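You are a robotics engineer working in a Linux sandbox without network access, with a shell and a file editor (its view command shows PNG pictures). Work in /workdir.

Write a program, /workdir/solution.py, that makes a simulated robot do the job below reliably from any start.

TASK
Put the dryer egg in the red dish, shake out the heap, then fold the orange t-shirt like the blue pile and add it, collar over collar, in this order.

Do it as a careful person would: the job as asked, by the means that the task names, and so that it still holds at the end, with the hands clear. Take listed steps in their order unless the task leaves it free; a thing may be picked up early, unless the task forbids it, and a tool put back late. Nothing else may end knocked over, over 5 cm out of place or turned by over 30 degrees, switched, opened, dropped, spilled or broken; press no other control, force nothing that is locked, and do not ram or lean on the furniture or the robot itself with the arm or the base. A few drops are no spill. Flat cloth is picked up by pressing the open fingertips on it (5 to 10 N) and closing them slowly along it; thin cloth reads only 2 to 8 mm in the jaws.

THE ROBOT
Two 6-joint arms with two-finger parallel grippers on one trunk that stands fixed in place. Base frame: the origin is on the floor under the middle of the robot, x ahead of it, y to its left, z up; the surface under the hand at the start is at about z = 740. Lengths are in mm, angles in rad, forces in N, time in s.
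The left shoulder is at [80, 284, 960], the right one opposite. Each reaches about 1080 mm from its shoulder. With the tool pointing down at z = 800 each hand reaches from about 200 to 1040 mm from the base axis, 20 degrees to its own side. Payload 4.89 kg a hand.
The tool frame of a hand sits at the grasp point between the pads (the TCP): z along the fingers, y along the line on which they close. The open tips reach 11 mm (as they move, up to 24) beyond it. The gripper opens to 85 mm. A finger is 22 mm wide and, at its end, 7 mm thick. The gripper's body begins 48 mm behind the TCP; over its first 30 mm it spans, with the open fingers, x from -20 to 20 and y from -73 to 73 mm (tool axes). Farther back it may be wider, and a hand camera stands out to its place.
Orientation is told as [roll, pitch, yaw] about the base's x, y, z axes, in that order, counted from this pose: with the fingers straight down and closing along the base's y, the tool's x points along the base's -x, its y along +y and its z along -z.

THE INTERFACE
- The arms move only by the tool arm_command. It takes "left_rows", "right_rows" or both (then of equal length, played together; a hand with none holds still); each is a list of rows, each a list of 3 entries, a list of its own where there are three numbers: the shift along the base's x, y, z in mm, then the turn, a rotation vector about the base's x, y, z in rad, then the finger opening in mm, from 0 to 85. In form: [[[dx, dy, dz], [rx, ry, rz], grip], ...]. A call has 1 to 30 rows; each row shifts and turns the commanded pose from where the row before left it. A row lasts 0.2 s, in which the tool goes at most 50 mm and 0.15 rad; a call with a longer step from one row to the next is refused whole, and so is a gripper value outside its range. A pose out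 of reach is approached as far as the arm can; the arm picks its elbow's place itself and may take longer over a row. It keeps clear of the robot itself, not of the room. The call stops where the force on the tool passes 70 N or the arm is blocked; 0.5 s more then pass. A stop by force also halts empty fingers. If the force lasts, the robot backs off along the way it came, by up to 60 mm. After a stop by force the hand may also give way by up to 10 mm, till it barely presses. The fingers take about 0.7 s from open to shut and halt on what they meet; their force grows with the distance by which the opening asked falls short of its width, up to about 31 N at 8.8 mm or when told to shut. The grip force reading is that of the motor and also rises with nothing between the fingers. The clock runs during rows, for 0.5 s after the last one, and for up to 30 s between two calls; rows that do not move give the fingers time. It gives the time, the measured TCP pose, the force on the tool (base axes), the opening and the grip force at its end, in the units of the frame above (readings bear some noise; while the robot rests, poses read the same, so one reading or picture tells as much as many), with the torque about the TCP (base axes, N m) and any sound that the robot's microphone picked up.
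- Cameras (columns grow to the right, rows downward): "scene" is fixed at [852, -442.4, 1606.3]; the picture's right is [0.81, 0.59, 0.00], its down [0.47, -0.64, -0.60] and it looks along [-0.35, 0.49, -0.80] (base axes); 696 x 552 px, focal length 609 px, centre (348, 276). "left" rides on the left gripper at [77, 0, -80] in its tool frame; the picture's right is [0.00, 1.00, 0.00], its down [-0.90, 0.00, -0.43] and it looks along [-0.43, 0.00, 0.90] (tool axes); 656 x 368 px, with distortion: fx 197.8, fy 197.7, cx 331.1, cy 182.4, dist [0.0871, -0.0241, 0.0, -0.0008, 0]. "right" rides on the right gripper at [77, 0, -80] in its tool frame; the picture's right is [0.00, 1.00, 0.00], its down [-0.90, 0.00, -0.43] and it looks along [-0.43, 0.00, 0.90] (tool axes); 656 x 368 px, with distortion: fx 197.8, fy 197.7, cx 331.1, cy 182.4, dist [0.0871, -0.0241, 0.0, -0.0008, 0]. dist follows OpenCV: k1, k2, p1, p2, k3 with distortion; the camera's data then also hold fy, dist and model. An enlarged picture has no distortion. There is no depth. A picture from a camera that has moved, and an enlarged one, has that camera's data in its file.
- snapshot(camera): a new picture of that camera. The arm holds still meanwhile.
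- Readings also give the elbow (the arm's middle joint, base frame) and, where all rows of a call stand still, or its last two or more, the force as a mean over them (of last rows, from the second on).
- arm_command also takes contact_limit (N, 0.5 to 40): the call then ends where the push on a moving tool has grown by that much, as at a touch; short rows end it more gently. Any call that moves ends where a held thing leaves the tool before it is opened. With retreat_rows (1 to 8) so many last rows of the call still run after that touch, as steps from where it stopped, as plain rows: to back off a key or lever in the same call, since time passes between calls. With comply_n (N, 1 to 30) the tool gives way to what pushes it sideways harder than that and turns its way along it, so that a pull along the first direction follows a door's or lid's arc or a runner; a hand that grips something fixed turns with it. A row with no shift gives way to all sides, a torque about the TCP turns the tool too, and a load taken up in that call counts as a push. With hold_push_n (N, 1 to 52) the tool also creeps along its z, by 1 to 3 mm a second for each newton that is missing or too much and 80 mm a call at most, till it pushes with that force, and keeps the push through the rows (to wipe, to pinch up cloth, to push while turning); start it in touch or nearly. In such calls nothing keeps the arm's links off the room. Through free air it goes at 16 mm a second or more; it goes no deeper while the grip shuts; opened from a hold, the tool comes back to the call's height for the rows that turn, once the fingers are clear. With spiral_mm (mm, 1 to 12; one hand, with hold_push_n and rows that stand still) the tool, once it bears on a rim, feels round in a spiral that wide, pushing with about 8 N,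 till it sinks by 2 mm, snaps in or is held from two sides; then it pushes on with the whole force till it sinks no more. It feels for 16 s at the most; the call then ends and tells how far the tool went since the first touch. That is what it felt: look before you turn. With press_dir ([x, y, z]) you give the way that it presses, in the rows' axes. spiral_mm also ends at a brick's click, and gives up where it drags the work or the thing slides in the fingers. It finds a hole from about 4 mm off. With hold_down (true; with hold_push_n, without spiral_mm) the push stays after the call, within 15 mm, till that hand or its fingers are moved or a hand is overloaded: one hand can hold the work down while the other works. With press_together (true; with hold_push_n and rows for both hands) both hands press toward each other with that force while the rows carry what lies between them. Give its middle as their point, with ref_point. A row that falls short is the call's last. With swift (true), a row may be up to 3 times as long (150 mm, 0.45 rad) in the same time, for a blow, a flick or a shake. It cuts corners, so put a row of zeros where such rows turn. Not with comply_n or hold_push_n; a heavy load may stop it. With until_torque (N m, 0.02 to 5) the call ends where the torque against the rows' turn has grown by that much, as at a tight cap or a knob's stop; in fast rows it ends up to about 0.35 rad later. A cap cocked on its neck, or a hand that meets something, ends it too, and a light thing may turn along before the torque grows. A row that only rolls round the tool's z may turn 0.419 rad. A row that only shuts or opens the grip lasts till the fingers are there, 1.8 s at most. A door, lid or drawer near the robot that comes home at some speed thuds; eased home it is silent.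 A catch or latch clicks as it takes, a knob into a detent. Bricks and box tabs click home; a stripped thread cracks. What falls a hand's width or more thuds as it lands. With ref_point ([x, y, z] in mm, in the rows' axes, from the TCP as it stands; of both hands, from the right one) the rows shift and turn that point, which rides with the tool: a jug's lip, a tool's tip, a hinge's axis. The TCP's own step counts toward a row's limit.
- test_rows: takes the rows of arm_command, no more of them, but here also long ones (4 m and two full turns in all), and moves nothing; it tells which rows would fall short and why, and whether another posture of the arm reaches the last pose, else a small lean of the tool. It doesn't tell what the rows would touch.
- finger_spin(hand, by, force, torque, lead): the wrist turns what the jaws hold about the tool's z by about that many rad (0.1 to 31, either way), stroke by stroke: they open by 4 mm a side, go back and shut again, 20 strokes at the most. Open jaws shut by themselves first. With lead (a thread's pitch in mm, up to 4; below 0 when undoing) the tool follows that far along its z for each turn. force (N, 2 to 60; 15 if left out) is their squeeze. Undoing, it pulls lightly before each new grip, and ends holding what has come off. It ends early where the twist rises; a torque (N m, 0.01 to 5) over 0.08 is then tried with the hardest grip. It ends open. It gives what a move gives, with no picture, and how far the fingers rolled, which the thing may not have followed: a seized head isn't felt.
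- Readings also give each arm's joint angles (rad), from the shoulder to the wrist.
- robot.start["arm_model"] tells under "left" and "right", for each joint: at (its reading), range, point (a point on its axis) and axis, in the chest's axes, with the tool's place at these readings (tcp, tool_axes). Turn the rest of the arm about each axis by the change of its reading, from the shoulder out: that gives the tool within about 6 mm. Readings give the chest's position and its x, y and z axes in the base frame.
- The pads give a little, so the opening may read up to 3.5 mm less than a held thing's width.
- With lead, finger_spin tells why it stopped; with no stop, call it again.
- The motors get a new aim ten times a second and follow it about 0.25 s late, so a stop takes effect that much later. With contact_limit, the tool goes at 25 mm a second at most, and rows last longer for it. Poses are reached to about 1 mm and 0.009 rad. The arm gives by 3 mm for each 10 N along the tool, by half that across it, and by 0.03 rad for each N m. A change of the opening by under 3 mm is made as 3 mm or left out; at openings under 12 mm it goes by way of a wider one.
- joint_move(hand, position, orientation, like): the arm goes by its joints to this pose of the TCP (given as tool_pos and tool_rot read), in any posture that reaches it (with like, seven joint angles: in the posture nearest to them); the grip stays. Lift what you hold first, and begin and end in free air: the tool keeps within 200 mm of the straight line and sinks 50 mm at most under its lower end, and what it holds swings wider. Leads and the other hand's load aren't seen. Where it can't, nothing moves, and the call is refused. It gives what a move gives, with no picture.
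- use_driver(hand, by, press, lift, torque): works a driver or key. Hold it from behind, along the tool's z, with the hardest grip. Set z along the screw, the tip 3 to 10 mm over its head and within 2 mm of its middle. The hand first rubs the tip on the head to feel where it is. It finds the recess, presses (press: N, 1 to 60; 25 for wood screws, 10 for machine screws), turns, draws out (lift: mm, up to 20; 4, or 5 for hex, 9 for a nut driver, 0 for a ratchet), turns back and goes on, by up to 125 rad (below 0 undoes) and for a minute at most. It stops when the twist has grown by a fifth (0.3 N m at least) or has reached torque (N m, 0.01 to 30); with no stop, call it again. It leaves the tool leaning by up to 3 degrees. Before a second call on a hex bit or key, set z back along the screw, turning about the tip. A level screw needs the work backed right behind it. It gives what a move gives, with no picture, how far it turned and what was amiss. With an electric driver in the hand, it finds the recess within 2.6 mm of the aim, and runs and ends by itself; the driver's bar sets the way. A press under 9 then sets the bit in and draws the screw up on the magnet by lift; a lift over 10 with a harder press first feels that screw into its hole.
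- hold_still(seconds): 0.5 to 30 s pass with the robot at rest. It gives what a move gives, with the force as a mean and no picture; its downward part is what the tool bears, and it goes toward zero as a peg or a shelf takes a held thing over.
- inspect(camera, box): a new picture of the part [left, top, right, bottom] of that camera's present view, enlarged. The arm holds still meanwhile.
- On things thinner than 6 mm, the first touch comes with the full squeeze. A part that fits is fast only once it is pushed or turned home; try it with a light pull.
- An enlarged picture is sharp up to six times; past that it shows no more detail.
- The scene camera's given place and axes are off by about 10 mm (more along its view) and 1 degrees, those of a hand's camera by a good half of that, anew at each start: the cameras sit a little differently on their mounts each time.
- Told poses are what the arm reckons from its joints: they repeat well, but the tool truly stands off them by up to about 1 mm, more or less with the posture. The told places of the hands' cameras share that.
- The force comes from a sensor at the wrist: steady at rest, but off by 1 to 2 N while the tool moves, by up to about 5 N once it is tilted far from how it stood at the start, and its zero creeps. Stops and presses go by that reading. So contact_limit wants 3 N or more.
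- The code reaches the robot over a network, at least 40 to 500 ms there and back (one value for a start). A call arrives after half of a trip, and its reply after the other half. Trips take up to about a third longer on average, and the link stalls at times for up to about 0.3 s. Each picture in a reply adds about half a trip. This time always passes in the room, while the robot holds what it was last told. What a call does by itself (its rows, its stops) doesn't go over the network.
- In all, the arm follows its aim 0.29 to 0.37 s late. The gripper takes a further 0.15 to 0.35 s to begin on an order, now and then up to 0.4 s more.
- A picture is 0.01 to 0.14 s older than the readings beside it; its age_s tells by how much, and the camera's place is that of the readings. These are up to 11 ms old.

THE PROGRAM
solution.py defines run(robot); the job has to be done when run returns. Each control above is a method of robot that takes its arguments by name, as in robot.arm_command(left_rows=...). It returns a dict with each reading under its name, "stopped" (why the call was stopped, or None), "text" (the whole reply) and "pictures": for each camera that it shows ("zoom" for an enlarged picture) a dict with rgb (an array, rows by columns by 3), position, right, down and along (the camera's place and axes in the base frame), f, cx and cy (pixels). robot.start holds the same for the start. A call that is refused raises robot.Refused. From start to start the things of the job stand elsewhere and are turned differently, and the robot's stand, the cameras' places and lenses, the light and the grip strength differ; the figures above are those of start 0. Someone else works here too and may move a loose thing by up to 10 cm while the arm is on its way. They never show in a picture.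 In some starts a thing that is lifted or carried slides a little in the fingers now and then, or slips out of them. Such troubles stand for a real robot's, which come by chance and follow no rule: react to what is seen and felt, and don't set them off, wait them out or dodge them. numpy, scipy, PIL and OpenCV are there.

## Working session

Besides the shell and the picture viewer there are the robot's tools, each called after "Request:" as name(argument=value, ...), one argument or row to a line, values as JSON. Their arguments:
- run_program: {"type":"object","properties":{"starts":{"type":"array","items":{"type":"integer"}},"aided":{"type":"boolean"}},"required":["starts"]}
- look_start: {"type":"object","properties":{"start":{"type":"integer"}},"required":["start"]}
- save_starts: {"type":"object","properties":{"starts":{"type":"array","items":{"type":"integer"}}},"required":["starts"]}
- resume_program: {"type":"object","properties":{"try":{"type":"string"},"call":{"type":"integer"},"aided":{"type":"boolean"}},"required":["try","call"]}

Start 0 reads:
clock: 0.0
left_tool_pos: [633.5, 369.3, 1053.3]
left_tool_rot: [0.0, 0.0, 0.0]
left_force: [0.0, 0.0, 0.0]
left_moment: [0.0, 0.0, 0.0]
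left_gripper_width: 85.2
left_finger_force: 0.1
left_joint angles: [-0.147, 0.182, 0.0, 1.6, 1.782, 1.571, -0.147]
left_elbow: [137.0, 424.1, 1377.9]
right_tool_pos: [544.6, -131.5, 1103.0]
right_tool_rot: [0.002, -0.002, -0.002]
right_force: [0.0, 0.0, 0.0]
right_moment: [0.0, 0.0, 0.0]
right_gripper_width: 85.2
right_finger_force: 0.1
right_joint angles: [0.297, 0.134, 0.0, 1.529, 1.665, 1.569, 0.298]
right_elbow: [112.0, -397.1, 1381.1]
chest position: [-0.1, 0.1, 960.0]
chest axes: [[1.0, -0.0004, 0.0], [0.0004, 1.0, 0.0], [0.0, 0.0, 1.0]]
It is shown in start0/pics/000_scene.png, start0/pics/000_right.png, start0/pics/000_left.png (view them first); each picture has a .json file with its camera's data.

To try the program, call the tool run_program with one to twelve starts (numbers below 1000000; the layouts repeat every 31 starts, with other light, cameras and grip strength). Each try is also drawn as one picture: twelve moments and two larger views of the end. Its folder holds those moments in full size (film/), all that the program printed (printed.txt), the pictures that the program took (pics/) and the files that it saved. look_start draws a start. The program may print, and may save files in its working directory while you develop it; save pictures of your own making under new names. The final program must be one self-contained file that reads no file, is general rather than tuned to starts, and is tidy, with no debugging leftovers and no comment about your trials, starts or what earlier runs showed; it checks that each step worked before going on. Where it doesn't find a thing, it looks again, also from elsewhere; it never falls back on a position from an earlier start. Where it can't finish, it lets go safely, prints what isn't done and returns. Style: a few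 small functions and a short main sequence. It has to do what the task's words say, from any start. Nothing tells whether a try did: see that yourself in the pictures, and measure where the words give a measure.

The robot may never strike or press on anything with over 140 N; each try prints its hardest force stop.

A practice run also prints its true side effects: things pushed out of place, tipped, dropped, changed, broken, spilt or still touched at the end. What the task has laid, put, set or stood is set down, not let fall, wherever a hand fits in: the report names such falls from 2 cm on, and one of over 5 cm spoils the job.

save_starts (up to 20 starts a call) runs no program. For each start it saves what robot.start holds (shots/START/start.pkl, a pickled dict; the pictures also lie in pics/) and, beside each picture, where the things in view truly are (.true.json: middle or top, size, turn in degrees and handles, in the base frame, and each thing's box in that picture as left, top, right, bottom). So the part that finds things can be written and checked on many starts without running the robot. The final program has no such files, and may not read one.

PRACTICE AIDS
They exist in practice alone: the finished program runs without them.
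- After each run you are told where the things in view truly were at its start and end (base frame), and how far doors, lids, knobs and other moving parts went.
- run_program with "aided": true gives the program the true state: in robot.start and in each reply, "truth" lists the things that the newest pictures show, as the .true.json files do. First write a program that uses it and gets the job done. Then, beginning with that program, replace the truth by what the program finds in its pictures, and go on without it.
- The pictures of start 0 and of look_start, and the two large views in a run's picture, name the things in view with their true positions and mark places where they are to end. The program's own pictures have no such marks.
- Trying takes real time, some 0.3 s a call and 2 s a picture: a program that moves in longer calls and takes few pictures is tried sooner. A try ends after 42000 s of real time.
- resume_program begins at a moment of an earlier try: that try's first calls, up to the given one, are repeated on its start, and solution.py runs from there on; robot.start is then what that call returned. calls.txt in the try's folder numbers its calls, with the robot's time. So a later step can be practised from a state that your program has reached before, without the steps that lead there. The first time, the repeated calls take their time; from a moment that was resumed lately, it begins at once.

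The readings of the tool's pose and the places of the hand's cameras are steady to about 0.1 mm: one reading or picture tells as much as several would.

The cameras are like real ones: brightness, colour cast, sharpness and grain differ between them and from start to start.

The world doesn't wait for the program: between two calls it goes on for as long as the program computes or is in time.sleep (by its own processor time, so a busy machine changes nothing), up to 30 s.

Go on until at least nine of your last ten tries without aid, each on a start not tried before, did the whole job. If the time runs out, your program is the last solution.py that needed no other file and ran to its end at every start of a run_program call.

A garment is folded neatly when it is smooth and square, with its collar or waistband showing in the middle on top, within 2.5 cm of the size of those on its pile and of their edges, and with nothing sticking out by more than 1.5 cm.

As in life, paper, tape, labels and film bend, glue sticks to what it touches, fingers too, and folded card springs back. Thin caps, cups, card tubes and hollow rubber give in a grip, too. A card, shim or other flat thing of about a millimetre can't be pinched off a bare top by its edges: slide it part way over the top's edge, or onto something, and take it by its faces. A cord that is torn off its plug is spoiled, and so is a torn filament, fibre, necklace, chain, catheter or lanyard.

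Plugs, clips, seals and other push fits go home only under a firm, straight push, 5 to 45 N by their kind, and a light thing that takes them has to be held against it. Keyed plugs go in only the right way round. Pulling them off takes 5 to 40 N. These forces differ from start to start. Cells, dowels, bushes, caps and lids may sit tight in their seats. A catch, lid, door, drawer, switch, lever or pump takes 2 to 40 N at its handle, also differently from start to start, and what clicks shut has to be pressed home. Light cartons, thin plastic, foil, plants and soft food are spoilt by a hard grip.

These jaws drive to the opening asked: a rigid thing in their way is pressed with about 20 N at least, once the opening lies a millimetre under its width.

```bash
cd /workdir; ls -laR . | head -50; cat start0/pics/*.json; nproc; free -g; python3 -V
```

```text
.:
total 16
drwxr-xr-x  4 agent agent 4096 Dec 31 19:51 .
drwxr-xr-x 22 root  root  4096 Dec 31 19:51 ..
drwxr-xr-x  2 agent agent 4096 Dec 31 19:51 pics
drwxr-xr-x  3 agent agent 4096 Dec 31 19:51 start0

./pics:
total 8
drwxr-xr-x 2 agent agent 4096 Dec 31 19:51 .
drwxr-xr-x 4 agent agent 4096 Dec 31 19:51 ..

./start0:
total 12
drwxr-xr-x 3 agent agent 4096 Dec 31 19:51 .
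drwxr-xr-x 4 agent agent 4096 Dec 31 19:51 ..
drwxr-xr-x 2 agent agent 4096 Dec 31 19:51 pics

./start0/pics:
total 1208
drwxr-xr-x 2 agent agent   4096 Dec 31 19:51 .
drwxr-xr-x 3 agent agent   4096 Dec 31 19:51 ..
-rw-r--r-- 1 agent agent    270 Jan  1  1970 000_left.json
-rw-r--r-- 1 agent agent 310377 Jan  1  1970 000_left.png
-rw-r--r-- 1 agent agent    270 Jan  1  1970 000_right.json
-rw-r--r-- 1 agent agent 351424 Jan  1  1970 000_right.png
-rw-r--r-- 1 agent agent    195 Jan  1  1970 000_scene.json
-rw-r--r-- 1 agent agent 551295 Jan  1  1970 000_scene.png
{"position": [557.1, 370.1, 1132.8], "right": [-0.0005, 1.0, -0.0001], "down": [0.9023, 0.0005, 0.4311], "along": [0.4311, 0.0001, -0.9023], "f": 197.8, "cx": 331.1, "cy": 182.4, "fy": 197.7, "dist": [0.0871, -0.0241, 0.0, -0.0008, 0], "model": "radial", "age_s": 0.092}{"position": [467.2, -131.7, 1183.0], "right": [0.0005, 1.0, 0.0022], "down": [0.9014, -0.0015, 0.4331], "along": [0.4331, 0.0018, -0.9014], "f": 197.8, "cx": 331.1, "cy": 182.4, "fy": 197.7, "dist": [0.0871, -0.0241, 0.0, -0.0008, 0], "model": "radial", "age_s": 0.097}{"position": [852.0, -442.4, 1606.3], "right": [0.8082, 0.5889, 0.0], "down": [0.4698, -0.6448, -0.6029], "along": [-0.355, 0.4872, -0.7978], "f": 609.2, "cx": 348.0, "cy": 276.0, "age_s": 0.086}2
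               total        used        free      shared  buff/cache   available
Mem:               3           0           3           0           0           3
Swap:              0           0           0
Python 3.13.15
```

View /workdir/start0/pics/000_scene.png

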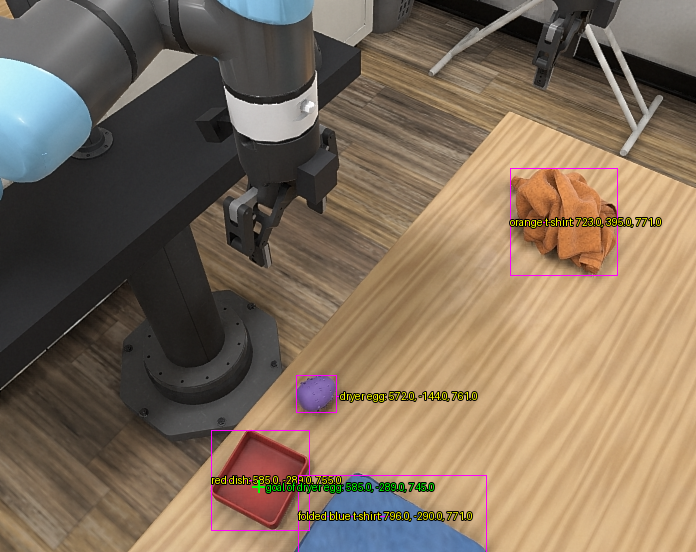

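View /workdir/start0/pics/000_right.png

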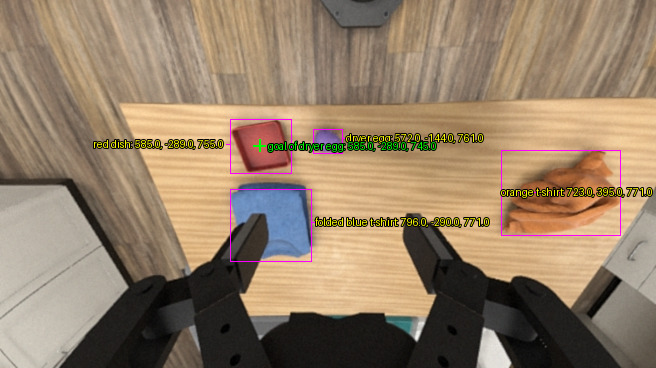

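View /workdir/start0/pics/000_left.png

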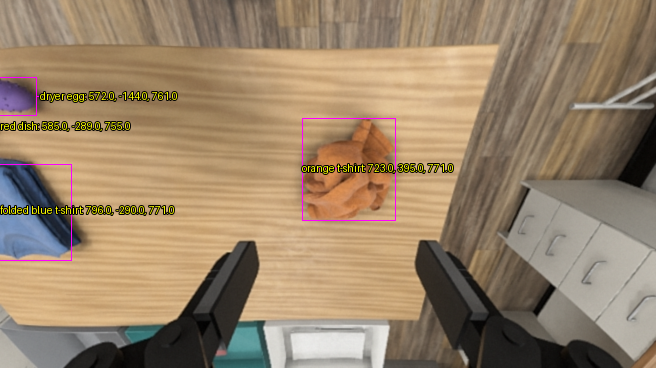

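Request:
save_starts(
  starts=[0,1,2,3,4,5,6,7,8,9,10,11,12,13,14,15,16,17,18,19],
)

```text
shots/0: start.pkl, pics/000_scene.true.json, pics/000_right.true.json, pics/000_left.true.json
shots/1: start.pkl, pics/000_scene.true.json, pics/000_right.true.json, pics/000_left.true.json
shots/2: start.pkl, pics/000_scene.true.json, pics/000_right.true.json, pics/000_left.true.json
shots/3: start.pkl, pics/000_scene.true.json, pics/000_right.true.json, pics/000_left.true.json
shots/4: start.pkl, pics/000_scene.true.json, pics/000_right.true.json, pics/000_left.true.json
shots/5: start.pkl, pics/000_scene.true.json, pics/000_right.true.json, pics/000_left.true.json
shots/6: start.pkl, pics/000_scene.true.json, pics/000_right.true.json, pics/000_left.true.json
shots/7: start.pkl, pics/000_scene.true.json, pics/000_right.true.json, pics/000_left.true.json
shots/8: start.pkl, pics/000_scene.true.json, pics/000_right.true.json, pics/000_left.true.json
shots/9: start.pkl, pics/000_scene.true.json, pics/000_right.true.json, pics/000_left.true.json
shots/10: start.pkl, pics/000_scene.true.json, pics/000_right.true.json, pics/000_left.true.json
shots/11: start.pkl, pics/000_scene.true.json, pics/000_right.true.json, pics/000_left.true.json
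shots/12: start.pkl, pics/000_scene.true.json, pics/000_right.true.json, pics/000_left.true.json
shots/13: start.pkl, pics/000_scene.true.json, pics/000_right.true.json, pics/000_left.true.json
shots/14: start.pkl, pics/000_scene.true.json, pics/000_right.true.json, pics/000_left.true.json
shots/15: start.pkl, pics/000_scene.true.json, pics/000_right.true.json, pics/000_left.true.json
shots/16: start.pkl, pics/000_scene.true.json, pics/000_right.true.json, pics/000_left.true.json
shots/17: start.pkl, pics/000_scene.true.json, pics/000_right.true.json, pics/000_left.true.json
shots/18: start.pkl, pics/000_scene.true.json, pics/000_right.true.json, pics/000_left.true.json
shots/19: start.pkl, pics/000_scene.true.json, pics/000_right.true.json, pics/000_left.true.json
```

Request:
look_start(
  start=1,
)

```text
clock: 0.0
left_tool_pos: [581.0, 232.5, 1087.3]
left_tool_rot: [0.0, 0.0, 0.0]
left_force: [0.0, 0.0, 0.0]
left_moment: [0.0, 0.0, 0.0]
left_gripper_width: 85.3
left_finger_force: 0.1
left_joint angles: [0.101, 0.115, 0.0, 1.59, 1.707, 1.571, 0.101]
left_elbow: [107.9, 408.0, 1381.9]
right_tool_pos: [592.9, -273.1, 1011.8]
right_tool_rot: [0.0, 0.0, 0.0]
right_force: [0.0, 0.0, 0.0]
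right_moment: [0.0, 0.0, 0.0]
right_gripper_width: 85.3
right_finger_force: 0.1
right_joint angles: [0.024, 0.154, 0.0, 1.744, 1.899, 1.571, 0.023]
right_elbow: [125.1, -411.1, 1379.9]
chest position: [0.1, 0.0, 960.0]
chest axes: [[1.0, 0.0002, 0.0], [-0.0002, 1.0, 0.0], [0.0, 0.0, 1.0]]
pictures: runs/002_start1/pics/000_scene.png, runs/002_start1/pics/000_right.png, runs/002_start1/pics/000_left.png
```

```bash
cd /workdir; cat shots/0/pics/*.true.json; echo; python3 -c "
import pickle
s=pickle.load(open('shots/0/start.pkl','rb'))
for k,v in s.items():
    if k=='pictures':
        for c,p in v.items(): print(c,{a:(b if a!='rgb' else b.shape) for a,b in p.items()})
    else: print(k,v)
"; pip list 2>/dev/null
```

```text
{"time_s": 0.0, "things": [{"name": "dryer egg", "centre": [572.0, -144.0, 761.0], "size": [46.0, 46.0, 59.0], "yaw": 155.0, "tilt": 97, "foot_top_z": [726.0, 797.0], "box": [-20, 77, 36, 115]}, {"name": "egg dish", "top": [585.0, -289.0, 745.0], "size": [94.0, 94.0], "yaw": -80.0}, {"name": "orange t-shirt", "centre": [723.0, 395.0, 771.0], "corners": [[646.0, 347.0, 814.0], [823.0, 316.0, 742.0], [797.0, 470.0, 741.0], [606.0, 438.0, 759.0]], "top_z": 841.0, "own_corners": [[697.0, 374.0, 748.0], [723.0, 375.0, 741.0], [805.0, 330.0, 741.0], [667.0, 481.0, 742.0]], "lies_open": 0.21, "neck": [760.0, 424.0, 742.0], "box": [302, 118, 395, 220]}, {"name": "red dish", "centre": [585.0, -289.0, 755.0], "size": [100.0, 100.0, 30.0], "yaw": -80.0, "tilt": 0, "foot_top_z": [740.0, 770.0], "box": [-46, 68, -2, 149]}, {"name": "folded blue t-shirt", "centre": [796.0, -290.0, 771.0], "size": [189.0, 229.0, 21.0], "yaw": -88.0, "tilt": 0, "foot_top_z": [761.0, 782.0], "box": [-50, 164, 71, 260]}]}{"time_s": 0.0, "things": [{"name": "dryer egg", "centre": [572.0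, -144.0, 761.0], "size": [46.0, 46.0, 59.0], "yaw": 155.0, "tilt": 97, "foot_top_z": [726.0, 797.0], "box": [313, 129, 342, 153]}, {"name": "egg dish", "top": [585.0, -289.0, 745.0], "size": [94.0, 94.0], "yaw": -80.0}, {"name": "orange t-shirt", "centre": [723.0, 395.0, 771.0], "corners": [[646.0, 347.0, 814.0], [823.0, 316.0, 742.0], [797.0, 470.0, 741.0], [606.0, 438.0, 759.0]], "top_z": 841.0, "own_corners": [[697.0, 374.0, 748.0], [723.0, 375.0, 741.0], [805.0, 330.0, 741.0], [667.0, 481.0, 742.0]], "lies_open": 0.21, "neck": [760.0, 424.0, 742.0], "box": [501, 150, 620, 235]}, {"name": "red dish", "centre": [585.0, -289.0, 755.0], "size": [100.0, 100.0, 30.0], "yaw": -80.0, "tilt": 0, "foot_top_z": [740.0, 770.0], "box": [230, 119, 291, 173]}, {"name": "folded blue t-shirt", "centre": [796.0, -290.0, 771.0], "size": [189.0, 229.0, 21.0], "yaw": -88.0, "tilt": 0, "foot_top_z": [761.0, 782.0], "box": [230, 189, 311, 261]}]}{"time_s": 0.0, "things": [{"name": "dryer egg", "centre": [572.0, -144.0, 761.0], "size": [46.0, 46.0, 59.0], "yaw": 155.0, "tilt": 97, "foot_top_z": [726.0, 797.0], "box": [296, 375, 336, 412]}, {"name": "egg dish", "top": [585.0, -289.0, 745.0], "size": [94.0, 94.0], "yaw": -80.0}, {"name": "orange t-shirt", "centre": [723.0, 395.0, 771.0], "corners": [[646.0, 347.0, 814.0], [823.0, 316.0, 742.0], [797.0, 470.0, 741.0], [606.0, 438.0, 759.0]], "top_z": 841.0, "own_corners": [[697.0, 374.0, 748.0], [723.0, 375.0, 741.0], [805.0, 330.0, 741.0], [667.0, 481.0, 742.0]], "lies_open": 0.21, "neck": [760.0, 424.0, 742.0], "box": [510, 168, 617, 275]}, {"name": "red dish", "centre": [585.0, -289.0, 755.0], "size": [100.0, 100.0, 30.0], "yaw": -80.0, "tilt": 0, "foot_top_z": [740.0, 770.0], "box": [211, 430, 309, 530]}, {"name": "folded blue t-shirt", "centre":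 [796.0, -290.0, 771.0], "size": [189.0, 229.0, 21.0], "yaw": -88.0, "tilt": 0, "foot_top_z": [761.0, 782.0], "box": [298, 475, 486, 552]}]}
stopped None
text clock: 0.0
left_tool_pos: [633.5, 369.3, 1053.3]
left_tool_rot: [0.0, 0.0, 0.0]
left_force: [0.0, 0.0, 0.0]
left_moment: [0.0, 0.0, 0.0]
left_gripper_width: 85.2
left_finger_force: 0.1
left_joint angles: [-0.147, 0.182, 0.0, 1.6, 1.782, 1.571, -0.147]
left_elbow: [137.0, 424.1, 1377.9]
right_tool_pos: [544.6, -131.5, 1103.0]
right_tool_rot: [0.002, -0.002, -0.002]
right_force: [0.0, 0.0, 0.0]
right_moment: [0.0, 0.0, 0.0]
right_gripper_width: 85.2
right_finger_force: 0.1
right_joint angles: [0.297, 0.134, 0.0, 1.529, 1.665, 1.569, 0.298]
right_elbow: [112.0, -397.1, 1381.1]
chest position: [-0.1, 0.1, 960.0]
chest axes: [[1.0, -0.0004, 0.0], [0.0004, 1.0, 0.0], [0.0, 0.0, 1.0]]
clock 0.0
left_tool_pos [633.5, 369.3, 1053.3]
left_tool_rot [0.0, 0.0, 0.0]
left_force [0.0, 0.0, 0.0]
left_moment [0.0, 0.0, 0.0]
left_gripper_width 85.2
left_finger_force 0.1
left_joint angles [-0.147, 0.182, 0.0, 1.6, 1.782, 1.571, -0.147]
left_elbow [137.0, 424.1, 1377.9]
right_tool_pos [544.6, -131.5, 1103.0]
right_tool_rot [0.002, -0.002, -0.002]
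right_force [0.0, 0.0, 0.0]
right_moment [0.0, 0.0, 0.0]
right_gripper_width 85.2
right_finger_force 0.1
right_joint angles [0.297, 0.134, 0.0, 1.529, 1.665, 1.569, 0.298]
right_elbow [112.0, -397.1, 1381.1]
chest position [-0.1, 0.1, 960.0]
chest axes [[1.0, -0.0004, 0.0], [0.0004, 1.0, 0.0], [0.0, 0.0, 1.0]]
scene {'position': array([ 852. , -442.4, 1606.3]), 'right': array([0.8082, 0.5889, 0.    ]), 'down': array([ 0.4698, -0.6448, -0.6029]), 'along': array([-0.355 ,  0.4872, -0.7978]), 'f': 609.2, 'cx': 348.0, 'cy': 276.0, 'age_s': 0.086, 'rgb': (552, 696, 3)}
right {'position': array([ 467.2, -131.7, 1183. ]), 'right': array([5.0e-04, 1.0e+00, 2.2e-03]), 'down': array([ 0.9014, -0.0015,  0.4331]), 'along': array([ 0.4331,  0.0018, -0.9014]), 'f': 197.8, 'cx': 331.1, 'cy': 182.4, 'fy': 197.7, 'dist': array([ 0.0871, -0.0241,  0.    , -0.0008,  0.    ]), 'model': 'radial', 'age_s': 0.097, 'rgb': (368, 656, 3)}
left {'position': array([ 557.1,  370.1, 1132.8]), 'right': array([-5.e-04,  1.e+00, -1.e-04]), 'down': array([9.023e-01, 5.000e-04, 4.311e-01]), 'along': array([ 4.311e-01,  1.000e-04, -9.023e-01]), 'f': 197.8, 'cx': 331.1, 'cy': 182.4, 'fy': 197.7, 'dist': array([ 0.0871, -0.0241,  0.    , -0.0008,  0.    ]), 'model': 'radial', 'age_s': 0.092, 'rgb': (368, 656, 3)}
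arm_model {'left': {'at': [-0.14748, 0.18151, 0.0, 1.60117, 1.78198, 1.57027, -0.14713], 'range': [[-2.96706, 2.96706], [-1.65806, 1.95477], [0.0, 0.0], [0.03491, 2.86234], [-1.15192, 4.76475], [-2.96706, 2.96706], [-3.05433, 3.05433]], 'point': [[60.0, 420.0, 0.0], [80.3, 283.5, 0.0], [80.3, 283.5, 0.0], [136.9, 424.3, 418.0], [516.0, 480.6, 335.6], [534.7, 355.0, 335.6], [633.5, 369.6, 235.5]], 'axis': [[0.0, 0.0, -1.0], [-0.1469, 0.9892, 0.0], [0.0, 0.0, 0.0], [-0.1469, 0.9892, 0.0], [0.1469, -0.9892, 0.0], [0.9892, 0.1469, -0.0008], [0.0007, 0.0006, 1.0]], 'slides': [False, False, False, False, False, False, False], 'tcp': [633.4, 369.6, 93.4], 'tool_axes': [[-1.0, -0.0003, 0.0007], [-0.0003, 1.0, -0.0006], [-0.0007, -0.0006, -1.0]]}, 'right': {'at': [0.29688, 0.13456, 0.0, 1.52943, 1.66574, 1.56957, 0.29775], 'range': [[-2.96706, 2.96706], [-1.65806, 1.95477], [0.0, 0.0], [0.03491, 2.86234], [-1.15192, 4.76475], [-2.96706, 2.96706], [-3.05433, 3.05433]], 'point': [[60.0, -420.0, 0.0], [19.6, -288.0, 0.0], [19.6, -288.0, 0.0], [112.5, -396.6, 421.2], [485.7, -282.5, 384.7], [448.5, -161.0, 384.7], [544.3, -131.6, 284.9]], 'axis': [[0.0, 0.0, 1.0], [-0.2925, 0.9563, 0.0], [0.0, 0.0, 0.0], [-0.2925, 0.9563, 0.0], [0.2925, -0.9563, 0.0], [-0.9563, -0.2925, -0.0018], [0.0014, 0.0016, -1.0]], 'slides': [False, False, False, False, False, False, False], 'tcp': [544.5, -131.4, 142.8], 'tool_axes': [[-1.0, 0.001, -0.0014], [0.001, 1.0, 0.0016], [0.0014, 0.0016, -1.0]]}}
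```

```bash
cd /workdir; mkdir -p tmp; python3 -c "
import cv2,numpy as np
for cam,sc in (('scene',0.55),('right',0.6),('left',0.6)):
    ims=[cv2.resize(cv2.imread(f'shots/{i}/pics/000_{cam}.png'),None,fx=sc,fy=sc,interpolation=cv2.INTER_AREA) for i in range(20)]
    h=max(i.shape[0] for i in ims); w=max(i.shape[1] for i in ims)
    ims=[cv2.copyMakeBorder(i,0,h-i.shape[0],0,w-i.shape[1],0) for i in ims]
    for k,i in enumerate(ims): cv2.putText(i,str(k),(5,20),0,0.7,(0,255,0),2)
    cv2.imwrite(f'tmp/all_{cam}.png',np.vstack([np.hstack(ims[r*5:r*5+5]) for r in range(4)]))
"
```

```text
(no output)
```

View /workdir/tmp/all_scene.png

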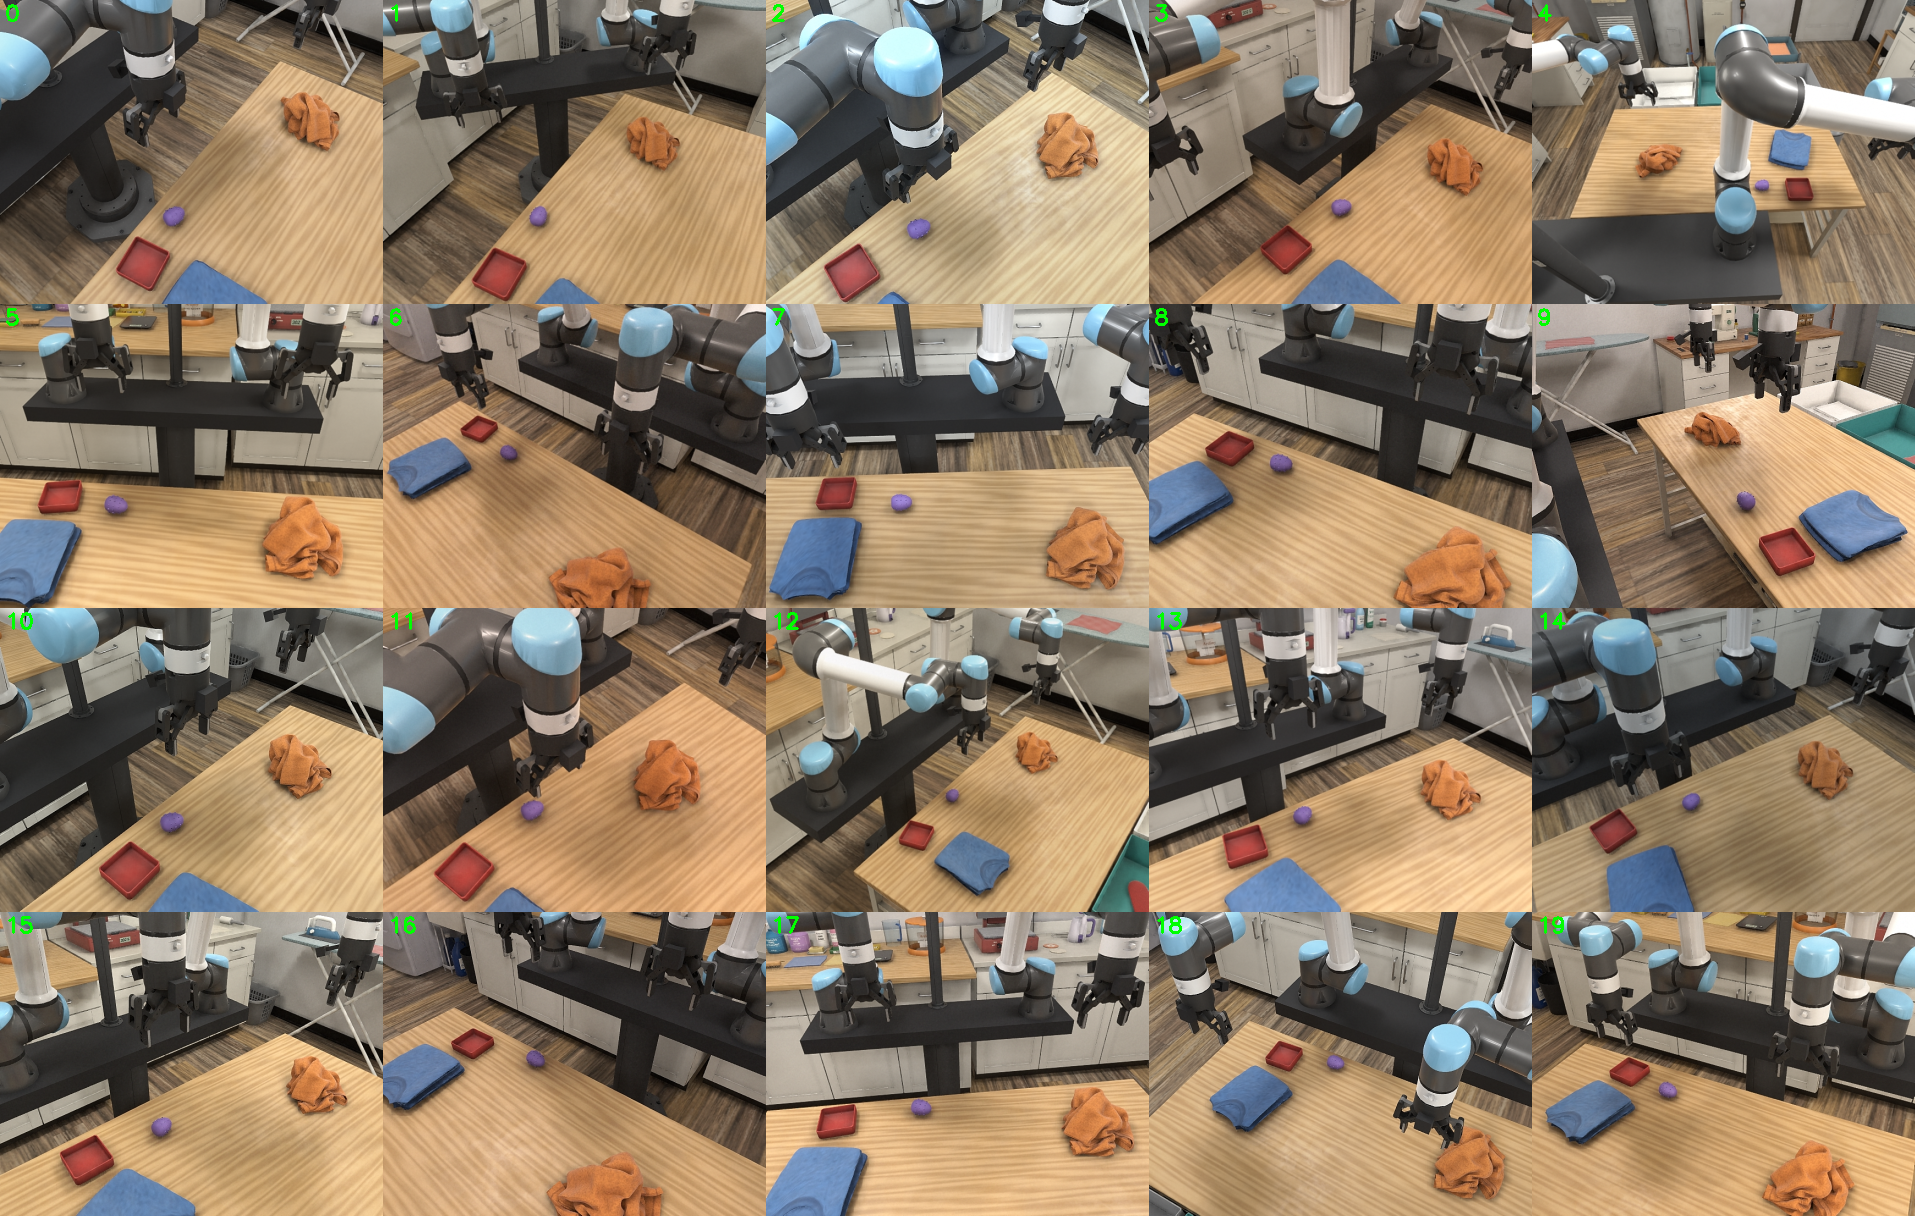

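View /workdir/tmp/all_right.png

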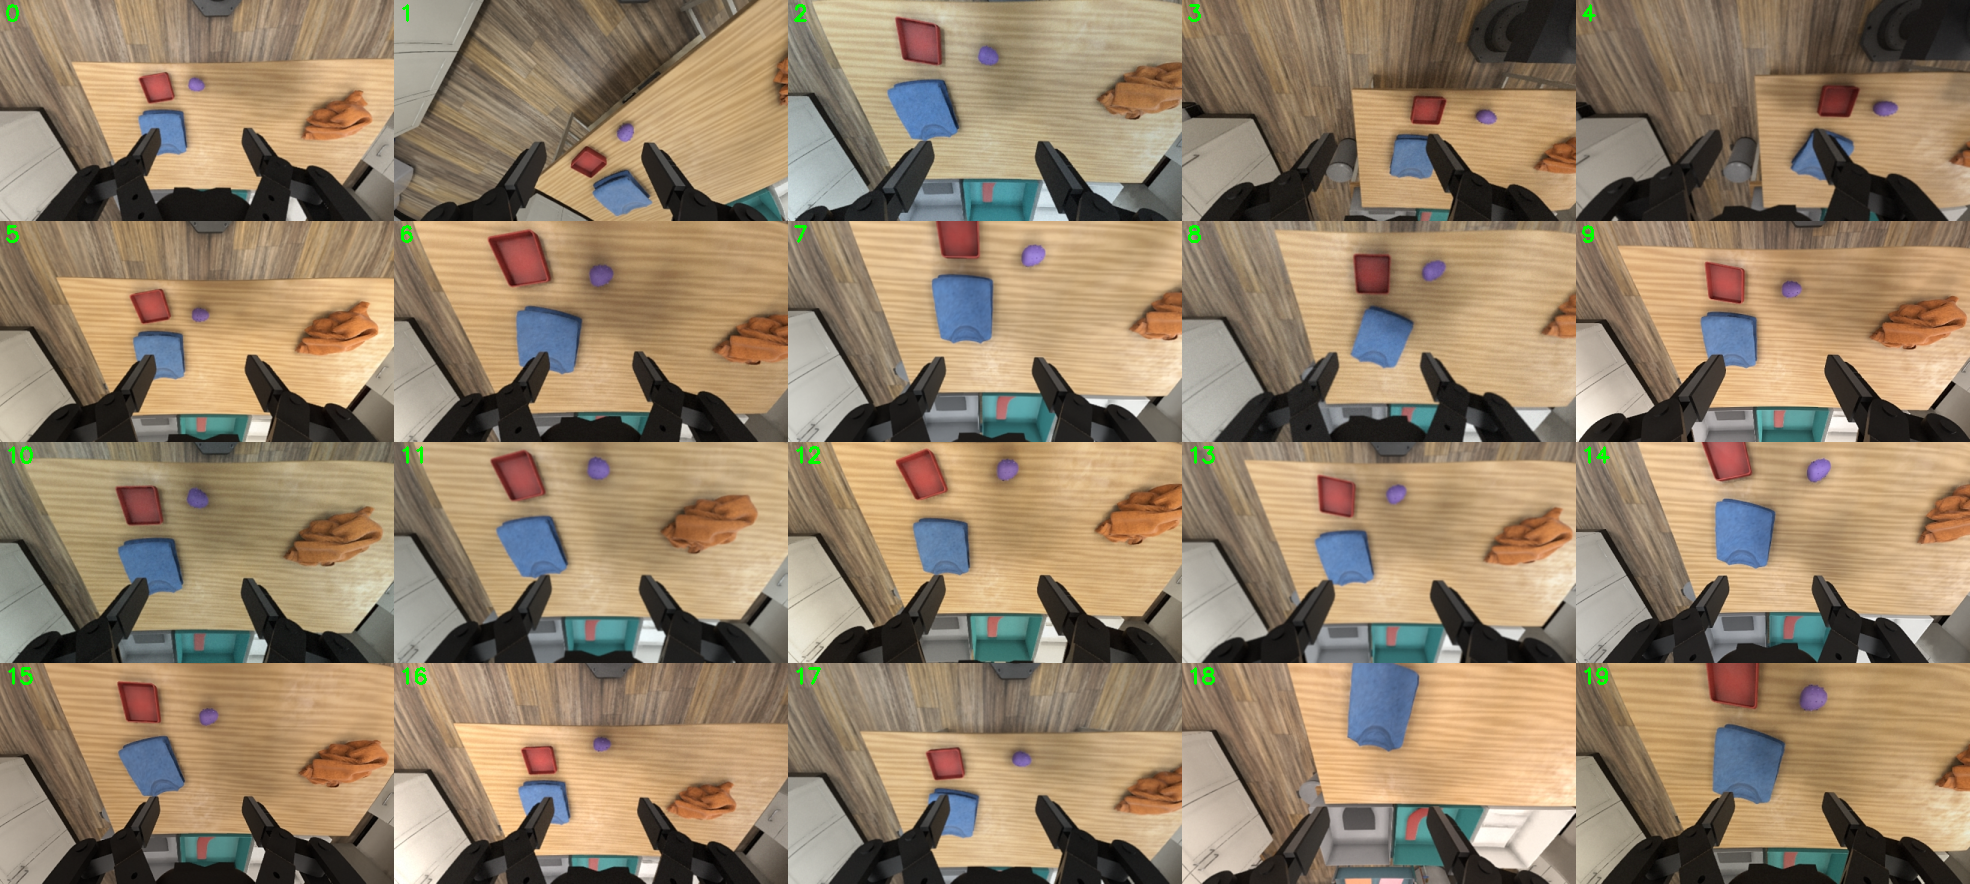

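```bash
cd /workdir; python3 -c "
import json,pickle
for i in range(20):
    T={}
    for c in ('scene','left','right'):
        for t in json.load(open(f'shots/{i}/pics/000_{c}.true.json'))['things']: T[t['name']]=t
    s=pickle.load(open(f'shots/{i}/start.pkl','rb'))
    print(i,s['left_tool_pos'],s['right_tool_pos'],s['pictures']['scene']['position'])
    for n,t in T.items():
        if n=='egg dish': continue
        print('    ',n,t.get('centre'),t.get('size'),t.get('yaw'),t.get('foot_top_z'),t.get('top_z'),t.get('lies_open'))
"; python3 -c "
import importlib
for m in 'numpy scipy cv2 PIL numba torch sklearn matplotlib mujoco skimage'.split():
    try: print(m, importlib.import_module(m).__version__)
    except Exception as e: print(m,'no')
"; which gcc g++ cc clang tcc; lscpu | head -20
```

```text
0 [633.5, 369.3, 1053.3] [544.6, -131.5, 1103.0] [ 852.  -442.4 1606.3]
     dryer egg [572.0, -144.0, 761.0] [46.0, 46.0, 59.0] 155.0 [726.0, 797.0] None None
     orange t-shirt [723.0, 395.0, 771.0] None None None 841.0 0.21
     red dish [585.0, -289.0, 755.0] [100.0, 100.0, 30.0] -80.0 [740.0, 770.0] None None
     folded blue t-shirt [796.0, -290.0, 771.0] [189.0, 229.0, 21.0] -88.0 [761.0, 782.0] None None
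1 [581.0, 232.5, 1087.3] [592.9, -273.1, 1011.8] [1286.3 -192.4 1515.4]
     dryer egg [747.0, -166.0, 761.0] [46.0, 46.0, 59.0] -124.0 [726.0, 797.0] None None
     orange t-shirt [533.0, 276.0, 771.0] None None None 841.0 0.22
     red dish [891.0, -288.0, 755.0] [100.0, 100.0, 30.0] -38.0 [740.0, 770.0] None None
2 [527.9, 188.5, 1097.8] [534.4, -169.8, 1081.9] [ 805.7 -363.3 1638.9]
     dryer egg [475.0, -164.0, 761.0] [46.0, 46.0, 59.0] 154.0 [726.0, 797.0] None None
     orange t-shirt [584.0, 329.0, 770.0] None None None 840.0 0.21
     red dish [445.0, -354.0, 755.0] [100.0, 100.0, 30.0] -97.0 [740.0, 770.0] None None
     folded blue t-shirt [666.0, -375.0, 750.0] [189.0, 229.0, 21.0] -83.0 [738.0, 762.0] None None
3 [558.4, -49.2, 1020.3] [207.2, -918.0, 1061.9] [  734.3 -1078.   1530.9]
     dryer egg [341.0, -550.0, 761.0] [46.0, 46.0, 59.0] 143.0 [726.0, 797.0] None None
     orange t-shirt [510.0, -157.0, 771.0] None None None 841.0 0.21
     red dish [319.0, -754.0, 755.0] [100.0, 100.0, 30.0] -91.0 [740.0, 770.0] None None
4 [556.7, -66.6, 1024.1] [208.2, -914.7, 1037.9] [-312.5 -382.4 1660.7]
     dryer egg [304.0, -554.0, 761.0] [46.0, 46.0, 59.0] 175.0 [726.0, 797.0] None None
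     orange t-shirt [483.0, -93.0, 770.0] None None None 840.0 0.22
     red dish [281.0, -708.0, 755.0] [100.0, 100.0, 30.0] -93.0 [740.0, 770.0] None None
5 [571.4, 363.8, 1087.8] [553.6, -87.6, 1079.2] [1256.7  160.7 1414.2]
     dryer egg [609.0, -81.0, 761.0] [46.0, 46.0, 59.0] 166.0 [726.0, 797.0] None None
     orange t-shirt [683.0, 394.0, 771.0] None None None 841.0 0.21
     red dish [583.0, -245.0, 755.0] [100.0, 100.0, 30.0] -79.0 [740.0, 770.0] None None
     folded blue t-shirt [795.0, -239.0, 750.0] [189.0, 229.0, 21.0] -92.0 [738.0, 762.0] None None
6 [640.3, 286.6, 1025.6] [684.5, -175.8, 1009.7] [1081.2  477.2 1485.9]
     dryer egg [611.0, -150.0, 761.0] [46.0, 46.0, 59.0] -177.0 [726.0, 797.0] None None
     orange t-shirt [802.0, 353.0, 770.0] None None None 840.0 0.21
     folded blue t-shirt [818.0, -314.0, 750.0] [189.0, 229.0, 21.0] -103.0 [738.0, 762.0] None None
     red dish [585.0, -338.0, 755.0] [100.0, 100.0, 30.0] -80.0 [740.0, 770.0] None None
7 [532.3, 533.0, 1005.7] [602.5, -118.8, 1067.7] [1067.2  174.7 1552.5]
     dryer egg [480.0, 7.0, 761.0] [46.0, 46.0, 59.0] 177.0 [726.0, 797.0] None None
     orange t-shirt [646.0, 492.0, 770.0] None None None 840.0 0.21
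     folded blue t-shirt [642.0, -192.0, 750.0] [189.0, 229.0, 21.0] -93.0 [738.0, 762.0] None None
     red dish [435.0, -191.0, 755.0] [100.0, 100.0, 30.0] -89.0 [740.0, 770.0] None None
8 [595.7, 252.4, 1081.6] [674.6, -295.5, 1056.8] [1172.6  357.4 1417.6]
     dryer egg [589.0, -144.0, 761.0] [46.0, 46.0, 59.0] -167.0 [726.0, 797.0] None None
     orange t-shirt [712.0, 365.0, 771.0] None None None 841.0 0.22
     red dish [600.0, -318.0, 755.0] [100.0, 100.0, 30.0] -91.0 [740.0, 770.0] None None
     folded blue t-shirt [820.0, -291.0, 750.0] [189.0, 229.0, 21.0] -111.0 [738.0, 762.0] None None
9 [651.3, 254.7, 1016.9] [574.8, -244.0, 1078.3] [ 158.4 -761.3 1356.5]
     dryer egg [553.0, -192.0, 761.0] [46.0, 46.0, 59.0] 171.0 [726.0, 797.0] None None
     orange t-shirt [675.0, 221.0, 770.0] None None None 840.0 0.22
     red dish [540.0, -390.0, 755.0] [100.0, 100.0, 30.0] -98.0 [740.0, 770.0] None None
     folded blue t-shirt [747.0, -407.0, 750.0] [189.0, 229.0, 21.0] -96.0 [738.0, 762.0] None None
10 [551.0, 259.3, 1082.5] [545.8, -128.1, 1053.9] [ 917.7 -519.8 1447.7]
     dryer egg [485.0, -125.0, 761.0] [46.0, 46.0, 59.0] 151.0 [726.0, 797.0] None None
     orange t-shirt [612.0, 286.0, 771.0] None None None 840.0 0.21
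     red dish [507.0, -287.0, 755.0] [100.0, 100.0, 30.0] -87.0 [740.0, 770.0] None None
     folded blue t-shirt [724.0, -278.0, 750.0] [189.0, 229.0, 21.0] -86.0 [738.0, 762.0] None None
11 [586.8, 398.4, 1060.3] [551.8, -97.0, 1079.7] [ 846.8 -304.1 1612.1]
     dryer egg [419.0, -83.0, 761.0] [46.0, 46.0, 59.0] 163.0 [726.0, 797.0] None None
     orange t-shirt [575.0, 263.0, 770.0] None None None 840.0 0.21
     folded blue t-shirt [666.0, -296.0, 750.0] [189.0, 229.0, 21.0] -81.0 [738.0, 762.0] None None
     red dish [442.0, -302.0, 755.0] [100.0, 100.0, 30.0] -77.0 [740.0, 770.0] None None
12 [577.7, 279.9, 1092.9] [541.3, -144.4, 1100.9] [ 1153.5 -1072.7  1922.4]
     dryer egg [414.0, -89.0, 761.0] [46.0, 46.0, 59.0] 178.0 [726.0, 797.0] None None
     orange t-shirt [550.0, 349.0, 770.0] None None None 840.0 0.21
     folded blue t-shirt [666.0, -312.0, 750.0] [189.0, 229.0, 21.0] -94.0 [738.0, 762.0] None None
     red dish [431.0, -332.0, 755.0] [100.0, 100.0, 30.0] -74.0 [740.0, 770.0] None None
13 [557.9, 384.8, 1021.2] [553.3, -90.1, 1094.3] [1083.1 -336.3 1389.7]
     dryer egg [477.0, -44.0, 761.0] [46.0, 46.0, 59.0] -162.0 [726.0, 797.0] None None
     orange t-shirt [635.0, 402.0, 771.0] None None None 841.0 0.22
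     red dish [489.0, -225.0, 755.0] [100.0, 100.0, 30.0] -100.0 [740.0, 770.0] None None
     folded blue t-shirt [712.0, -214.0, 750.0] [189.0, 229.0, 21.0] -85.0 [738.0, 762.0] None None
14 [573.5, 382.5, 1070.9] [551.2, -222.2, 1070.8] [ 945.  -324.2 1534. ]
     dryer egg [413.0, -97.0, 761.0] [46.0, 46.0, 59.0] -168.0 [726.0, 797.0] None None
     orange t-shirt [525.0, 356.0, 771.0] None None None 841.0 0.21
     folded blue t-shirt [607.0, -323.0, 750.0] [189.0, 229.0, 21.0] -102.0 [738.0, 762.0] None None
     red dish [382.0, -339.0, 755.0] [100.0, 100.0, 30.0] -79.0 [740.0, 770.0] None None
15 [663.5, 298.7, 1082.1] [562.6, -192.3, 1100.5] [1015.  -518.7 1417.3]
     dryer egg [484.0, -159.0, 761.0] [46.0, 46.0, 59.0] -177.0 [726.0, 797.0] None None
     orange t-shirt [650.0, 326.0, 770.0] None None None 840.0 0.21
     folded blue t-shirt [671.0, -353.0, 750.0] [189.0, 229.0, 21.0] -76.0 [738.0, 762.0] None None
     red dish [453.0, -368.0, 755.0] [100.0, 100.0, 30.0] -91.0 [740.0, 770.0] None None
16 [495.1, 263.2, 1075.1] [547.5, -117.5, 1088.8] [1121.3  462.7 1418.6]
     dryer egg [556.0, -88.0, 761.0] [46.0, 46.0, 59.0] 172.0 [726.0, 797.0] None None
     orange t-shirt [802.0, 325.0, 770.0] None None None 840.0 0.21
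     red dish [619.0, -312.0, 755.0] [100.0, 100.0, 30.0] -87.0 [740.0, 770.0] None None
17 [688.7, 350.3, 1067.8] [525.8, -193.3, 1041.9] [1297.1  -33.7 1395.3]
     dryer egg [576.0, -86.0, 761.0] [46.0, 46.0, 59.0] 155.0 [726.0, 797.0] None None
     orange t-shirt [705.0, 393.0, 771.0] None None None 841.0 0.21
     red dish [595.0, -330.0, 755.0] [100.0, 100.0, 30.0] -85.0 [740.0, 770.0] None None
     folded blue t-shirt [818.0, -337.0, 750.0] [189.0, 229.0, 21.0] -102.0 [738.0, 762.0] None None
18 [638.0, 205.2, 1036.6] [656.1, -372.1, 1103.6] [1176.2  291.2 1818.5]
     dryer egg [308.0, -200.0, 761.0] [46.0, 46.0, 59.0] -176.0 [726.0, 797.0] None None
     orange t-shirt [475.0, 325.0, 771.0] None None None 841.0 0.22
     folded blue t-shirt [575.0, -373.0, 750.0] [189.0, 229.0, 21.0] -104.0 [738.0, 762.0] None None
19 [615.3, 278.8, 1066.8] [582.7, -253.5, 1004.6] [1328.8  439.4 1636.3]
     dryer egg [479.0, -169.0, 761.0] [46.0, 46.0, 59.0] 167.0 [726.0, 797.0] None None
     orange t-shirt [636.0, 341.0, 771.0] None None None 841.0 0.22
     folded blue t-shirt [660.0, -340.0, 750.0] [189.0, 229.0, 21.0] -107.0 [738.0, 762.0] None None
     red dish [443.0, -345.0, 755.0] [100.0, 100.0, 30.0] -97.0 [740.0, 770.0] None None
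numpy 2.3.5
scipy 1.16.1
cv2 4.12.0
PIL 12.3.0
numba no
torch no
sklearn no
matplotlib no
mujoco 3.10.0
skimage nowhich: no gcc in (/usr/local/sbin:/usr/local/bin:/usr/sbin:/usr/bin:/sbin:/bin)
which: no g++ in (/usr/local/sbin:/usr/local/bin:/usr/sbin:/usr/bin:/sbin:/bin)
which: no cc in (/usr/local/sbin:/usr/local/bin:/usr/sbin:/usr/bin:/sbin:/bin)
which: no clang in (/usr/local/sbin:/usr/local/bin:/usr/sbin:/usr/bin:/sbin:/bin)
which: no tcc in (/usr/local/sbin:/usr/local/bin:/usr/sbin:/usr/bin:/sbin:/bin)
bash: lscpu: command not found
```

Request:
save_starts(
  starts=[20,21,22,23,24,25,26,27,28,29,30,31,32,34,35,62,63,65],
)

```text
shots/20: start.pkl, pics/000_scene.true.json, pics/000_right.true.json, pics/000_left.true.json
shots/21: start.pkl, pics/000_scene.true.json, pics/000_right.true.json, pics/000_left.true.json
shots/22: start.pkl, pics/000_scene.true.json, pics/000_right.true.json, pics/000_left.true.json
shots/23: start.pkl, pics/000_scene.true.json, pics/000_right.true.json, pics/000_left.true.json
shots/24: start.pkl, pics/000_scene.true.json, pics/000_right.true.json, pics/000_left.true.json
shots/25: start.pkl, pics/000_scene.true.json, pics/000_right.true.json, pics/000_left.true.json
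shots/26: start.pkl, pics/000_scene.true.json, pics/000_right.true.json, pics/000_left.true.json
shots/27: start.pkl, pics/000_scene.true.json, pics/000_right.true.json, pics/000_left.true.json
shots/28: start.pkl, pics/000_scene.true.json, pics/000_right.true.json, pics/000_left.true.json
shots/29: start.pkl, pics/000_scene.true.json, pics/000_right.true.json, pics/000_left.true.json
shots/30: start.pkl, pics/000_scene.true.json, pics/000_right.true.json, pics/000_left.true.json
shots/31: start.pkl, pics/000_scene.true.json, pics/000_right.true.json, pics/000_left.true.json
shots/32: start.pkl, pics/000_scene.true.json, pics/000_right.true.json, pics/000_left.true.json
shots/34: start.pkl, pics/000_scene.true.json, pics/000_right.true.json, pics/000_left.true.json
shots/35: start.pkl, pics/000_scene.true.json, pics/000_right.true.json, pics/000_left.true.json
shots/62: start.pkl, pics/000_scene.true.json, pics/000_right.true.json, pics/000_left.true.json
shots/63: start.pkl, pics/000_scene.true.json, pics/000_right.true.json, pics/000_left.true.json
shots/65: start.pkl, pics/000_scene.true.json, pics/000_right.true.json, pics/000_left.true.json
```

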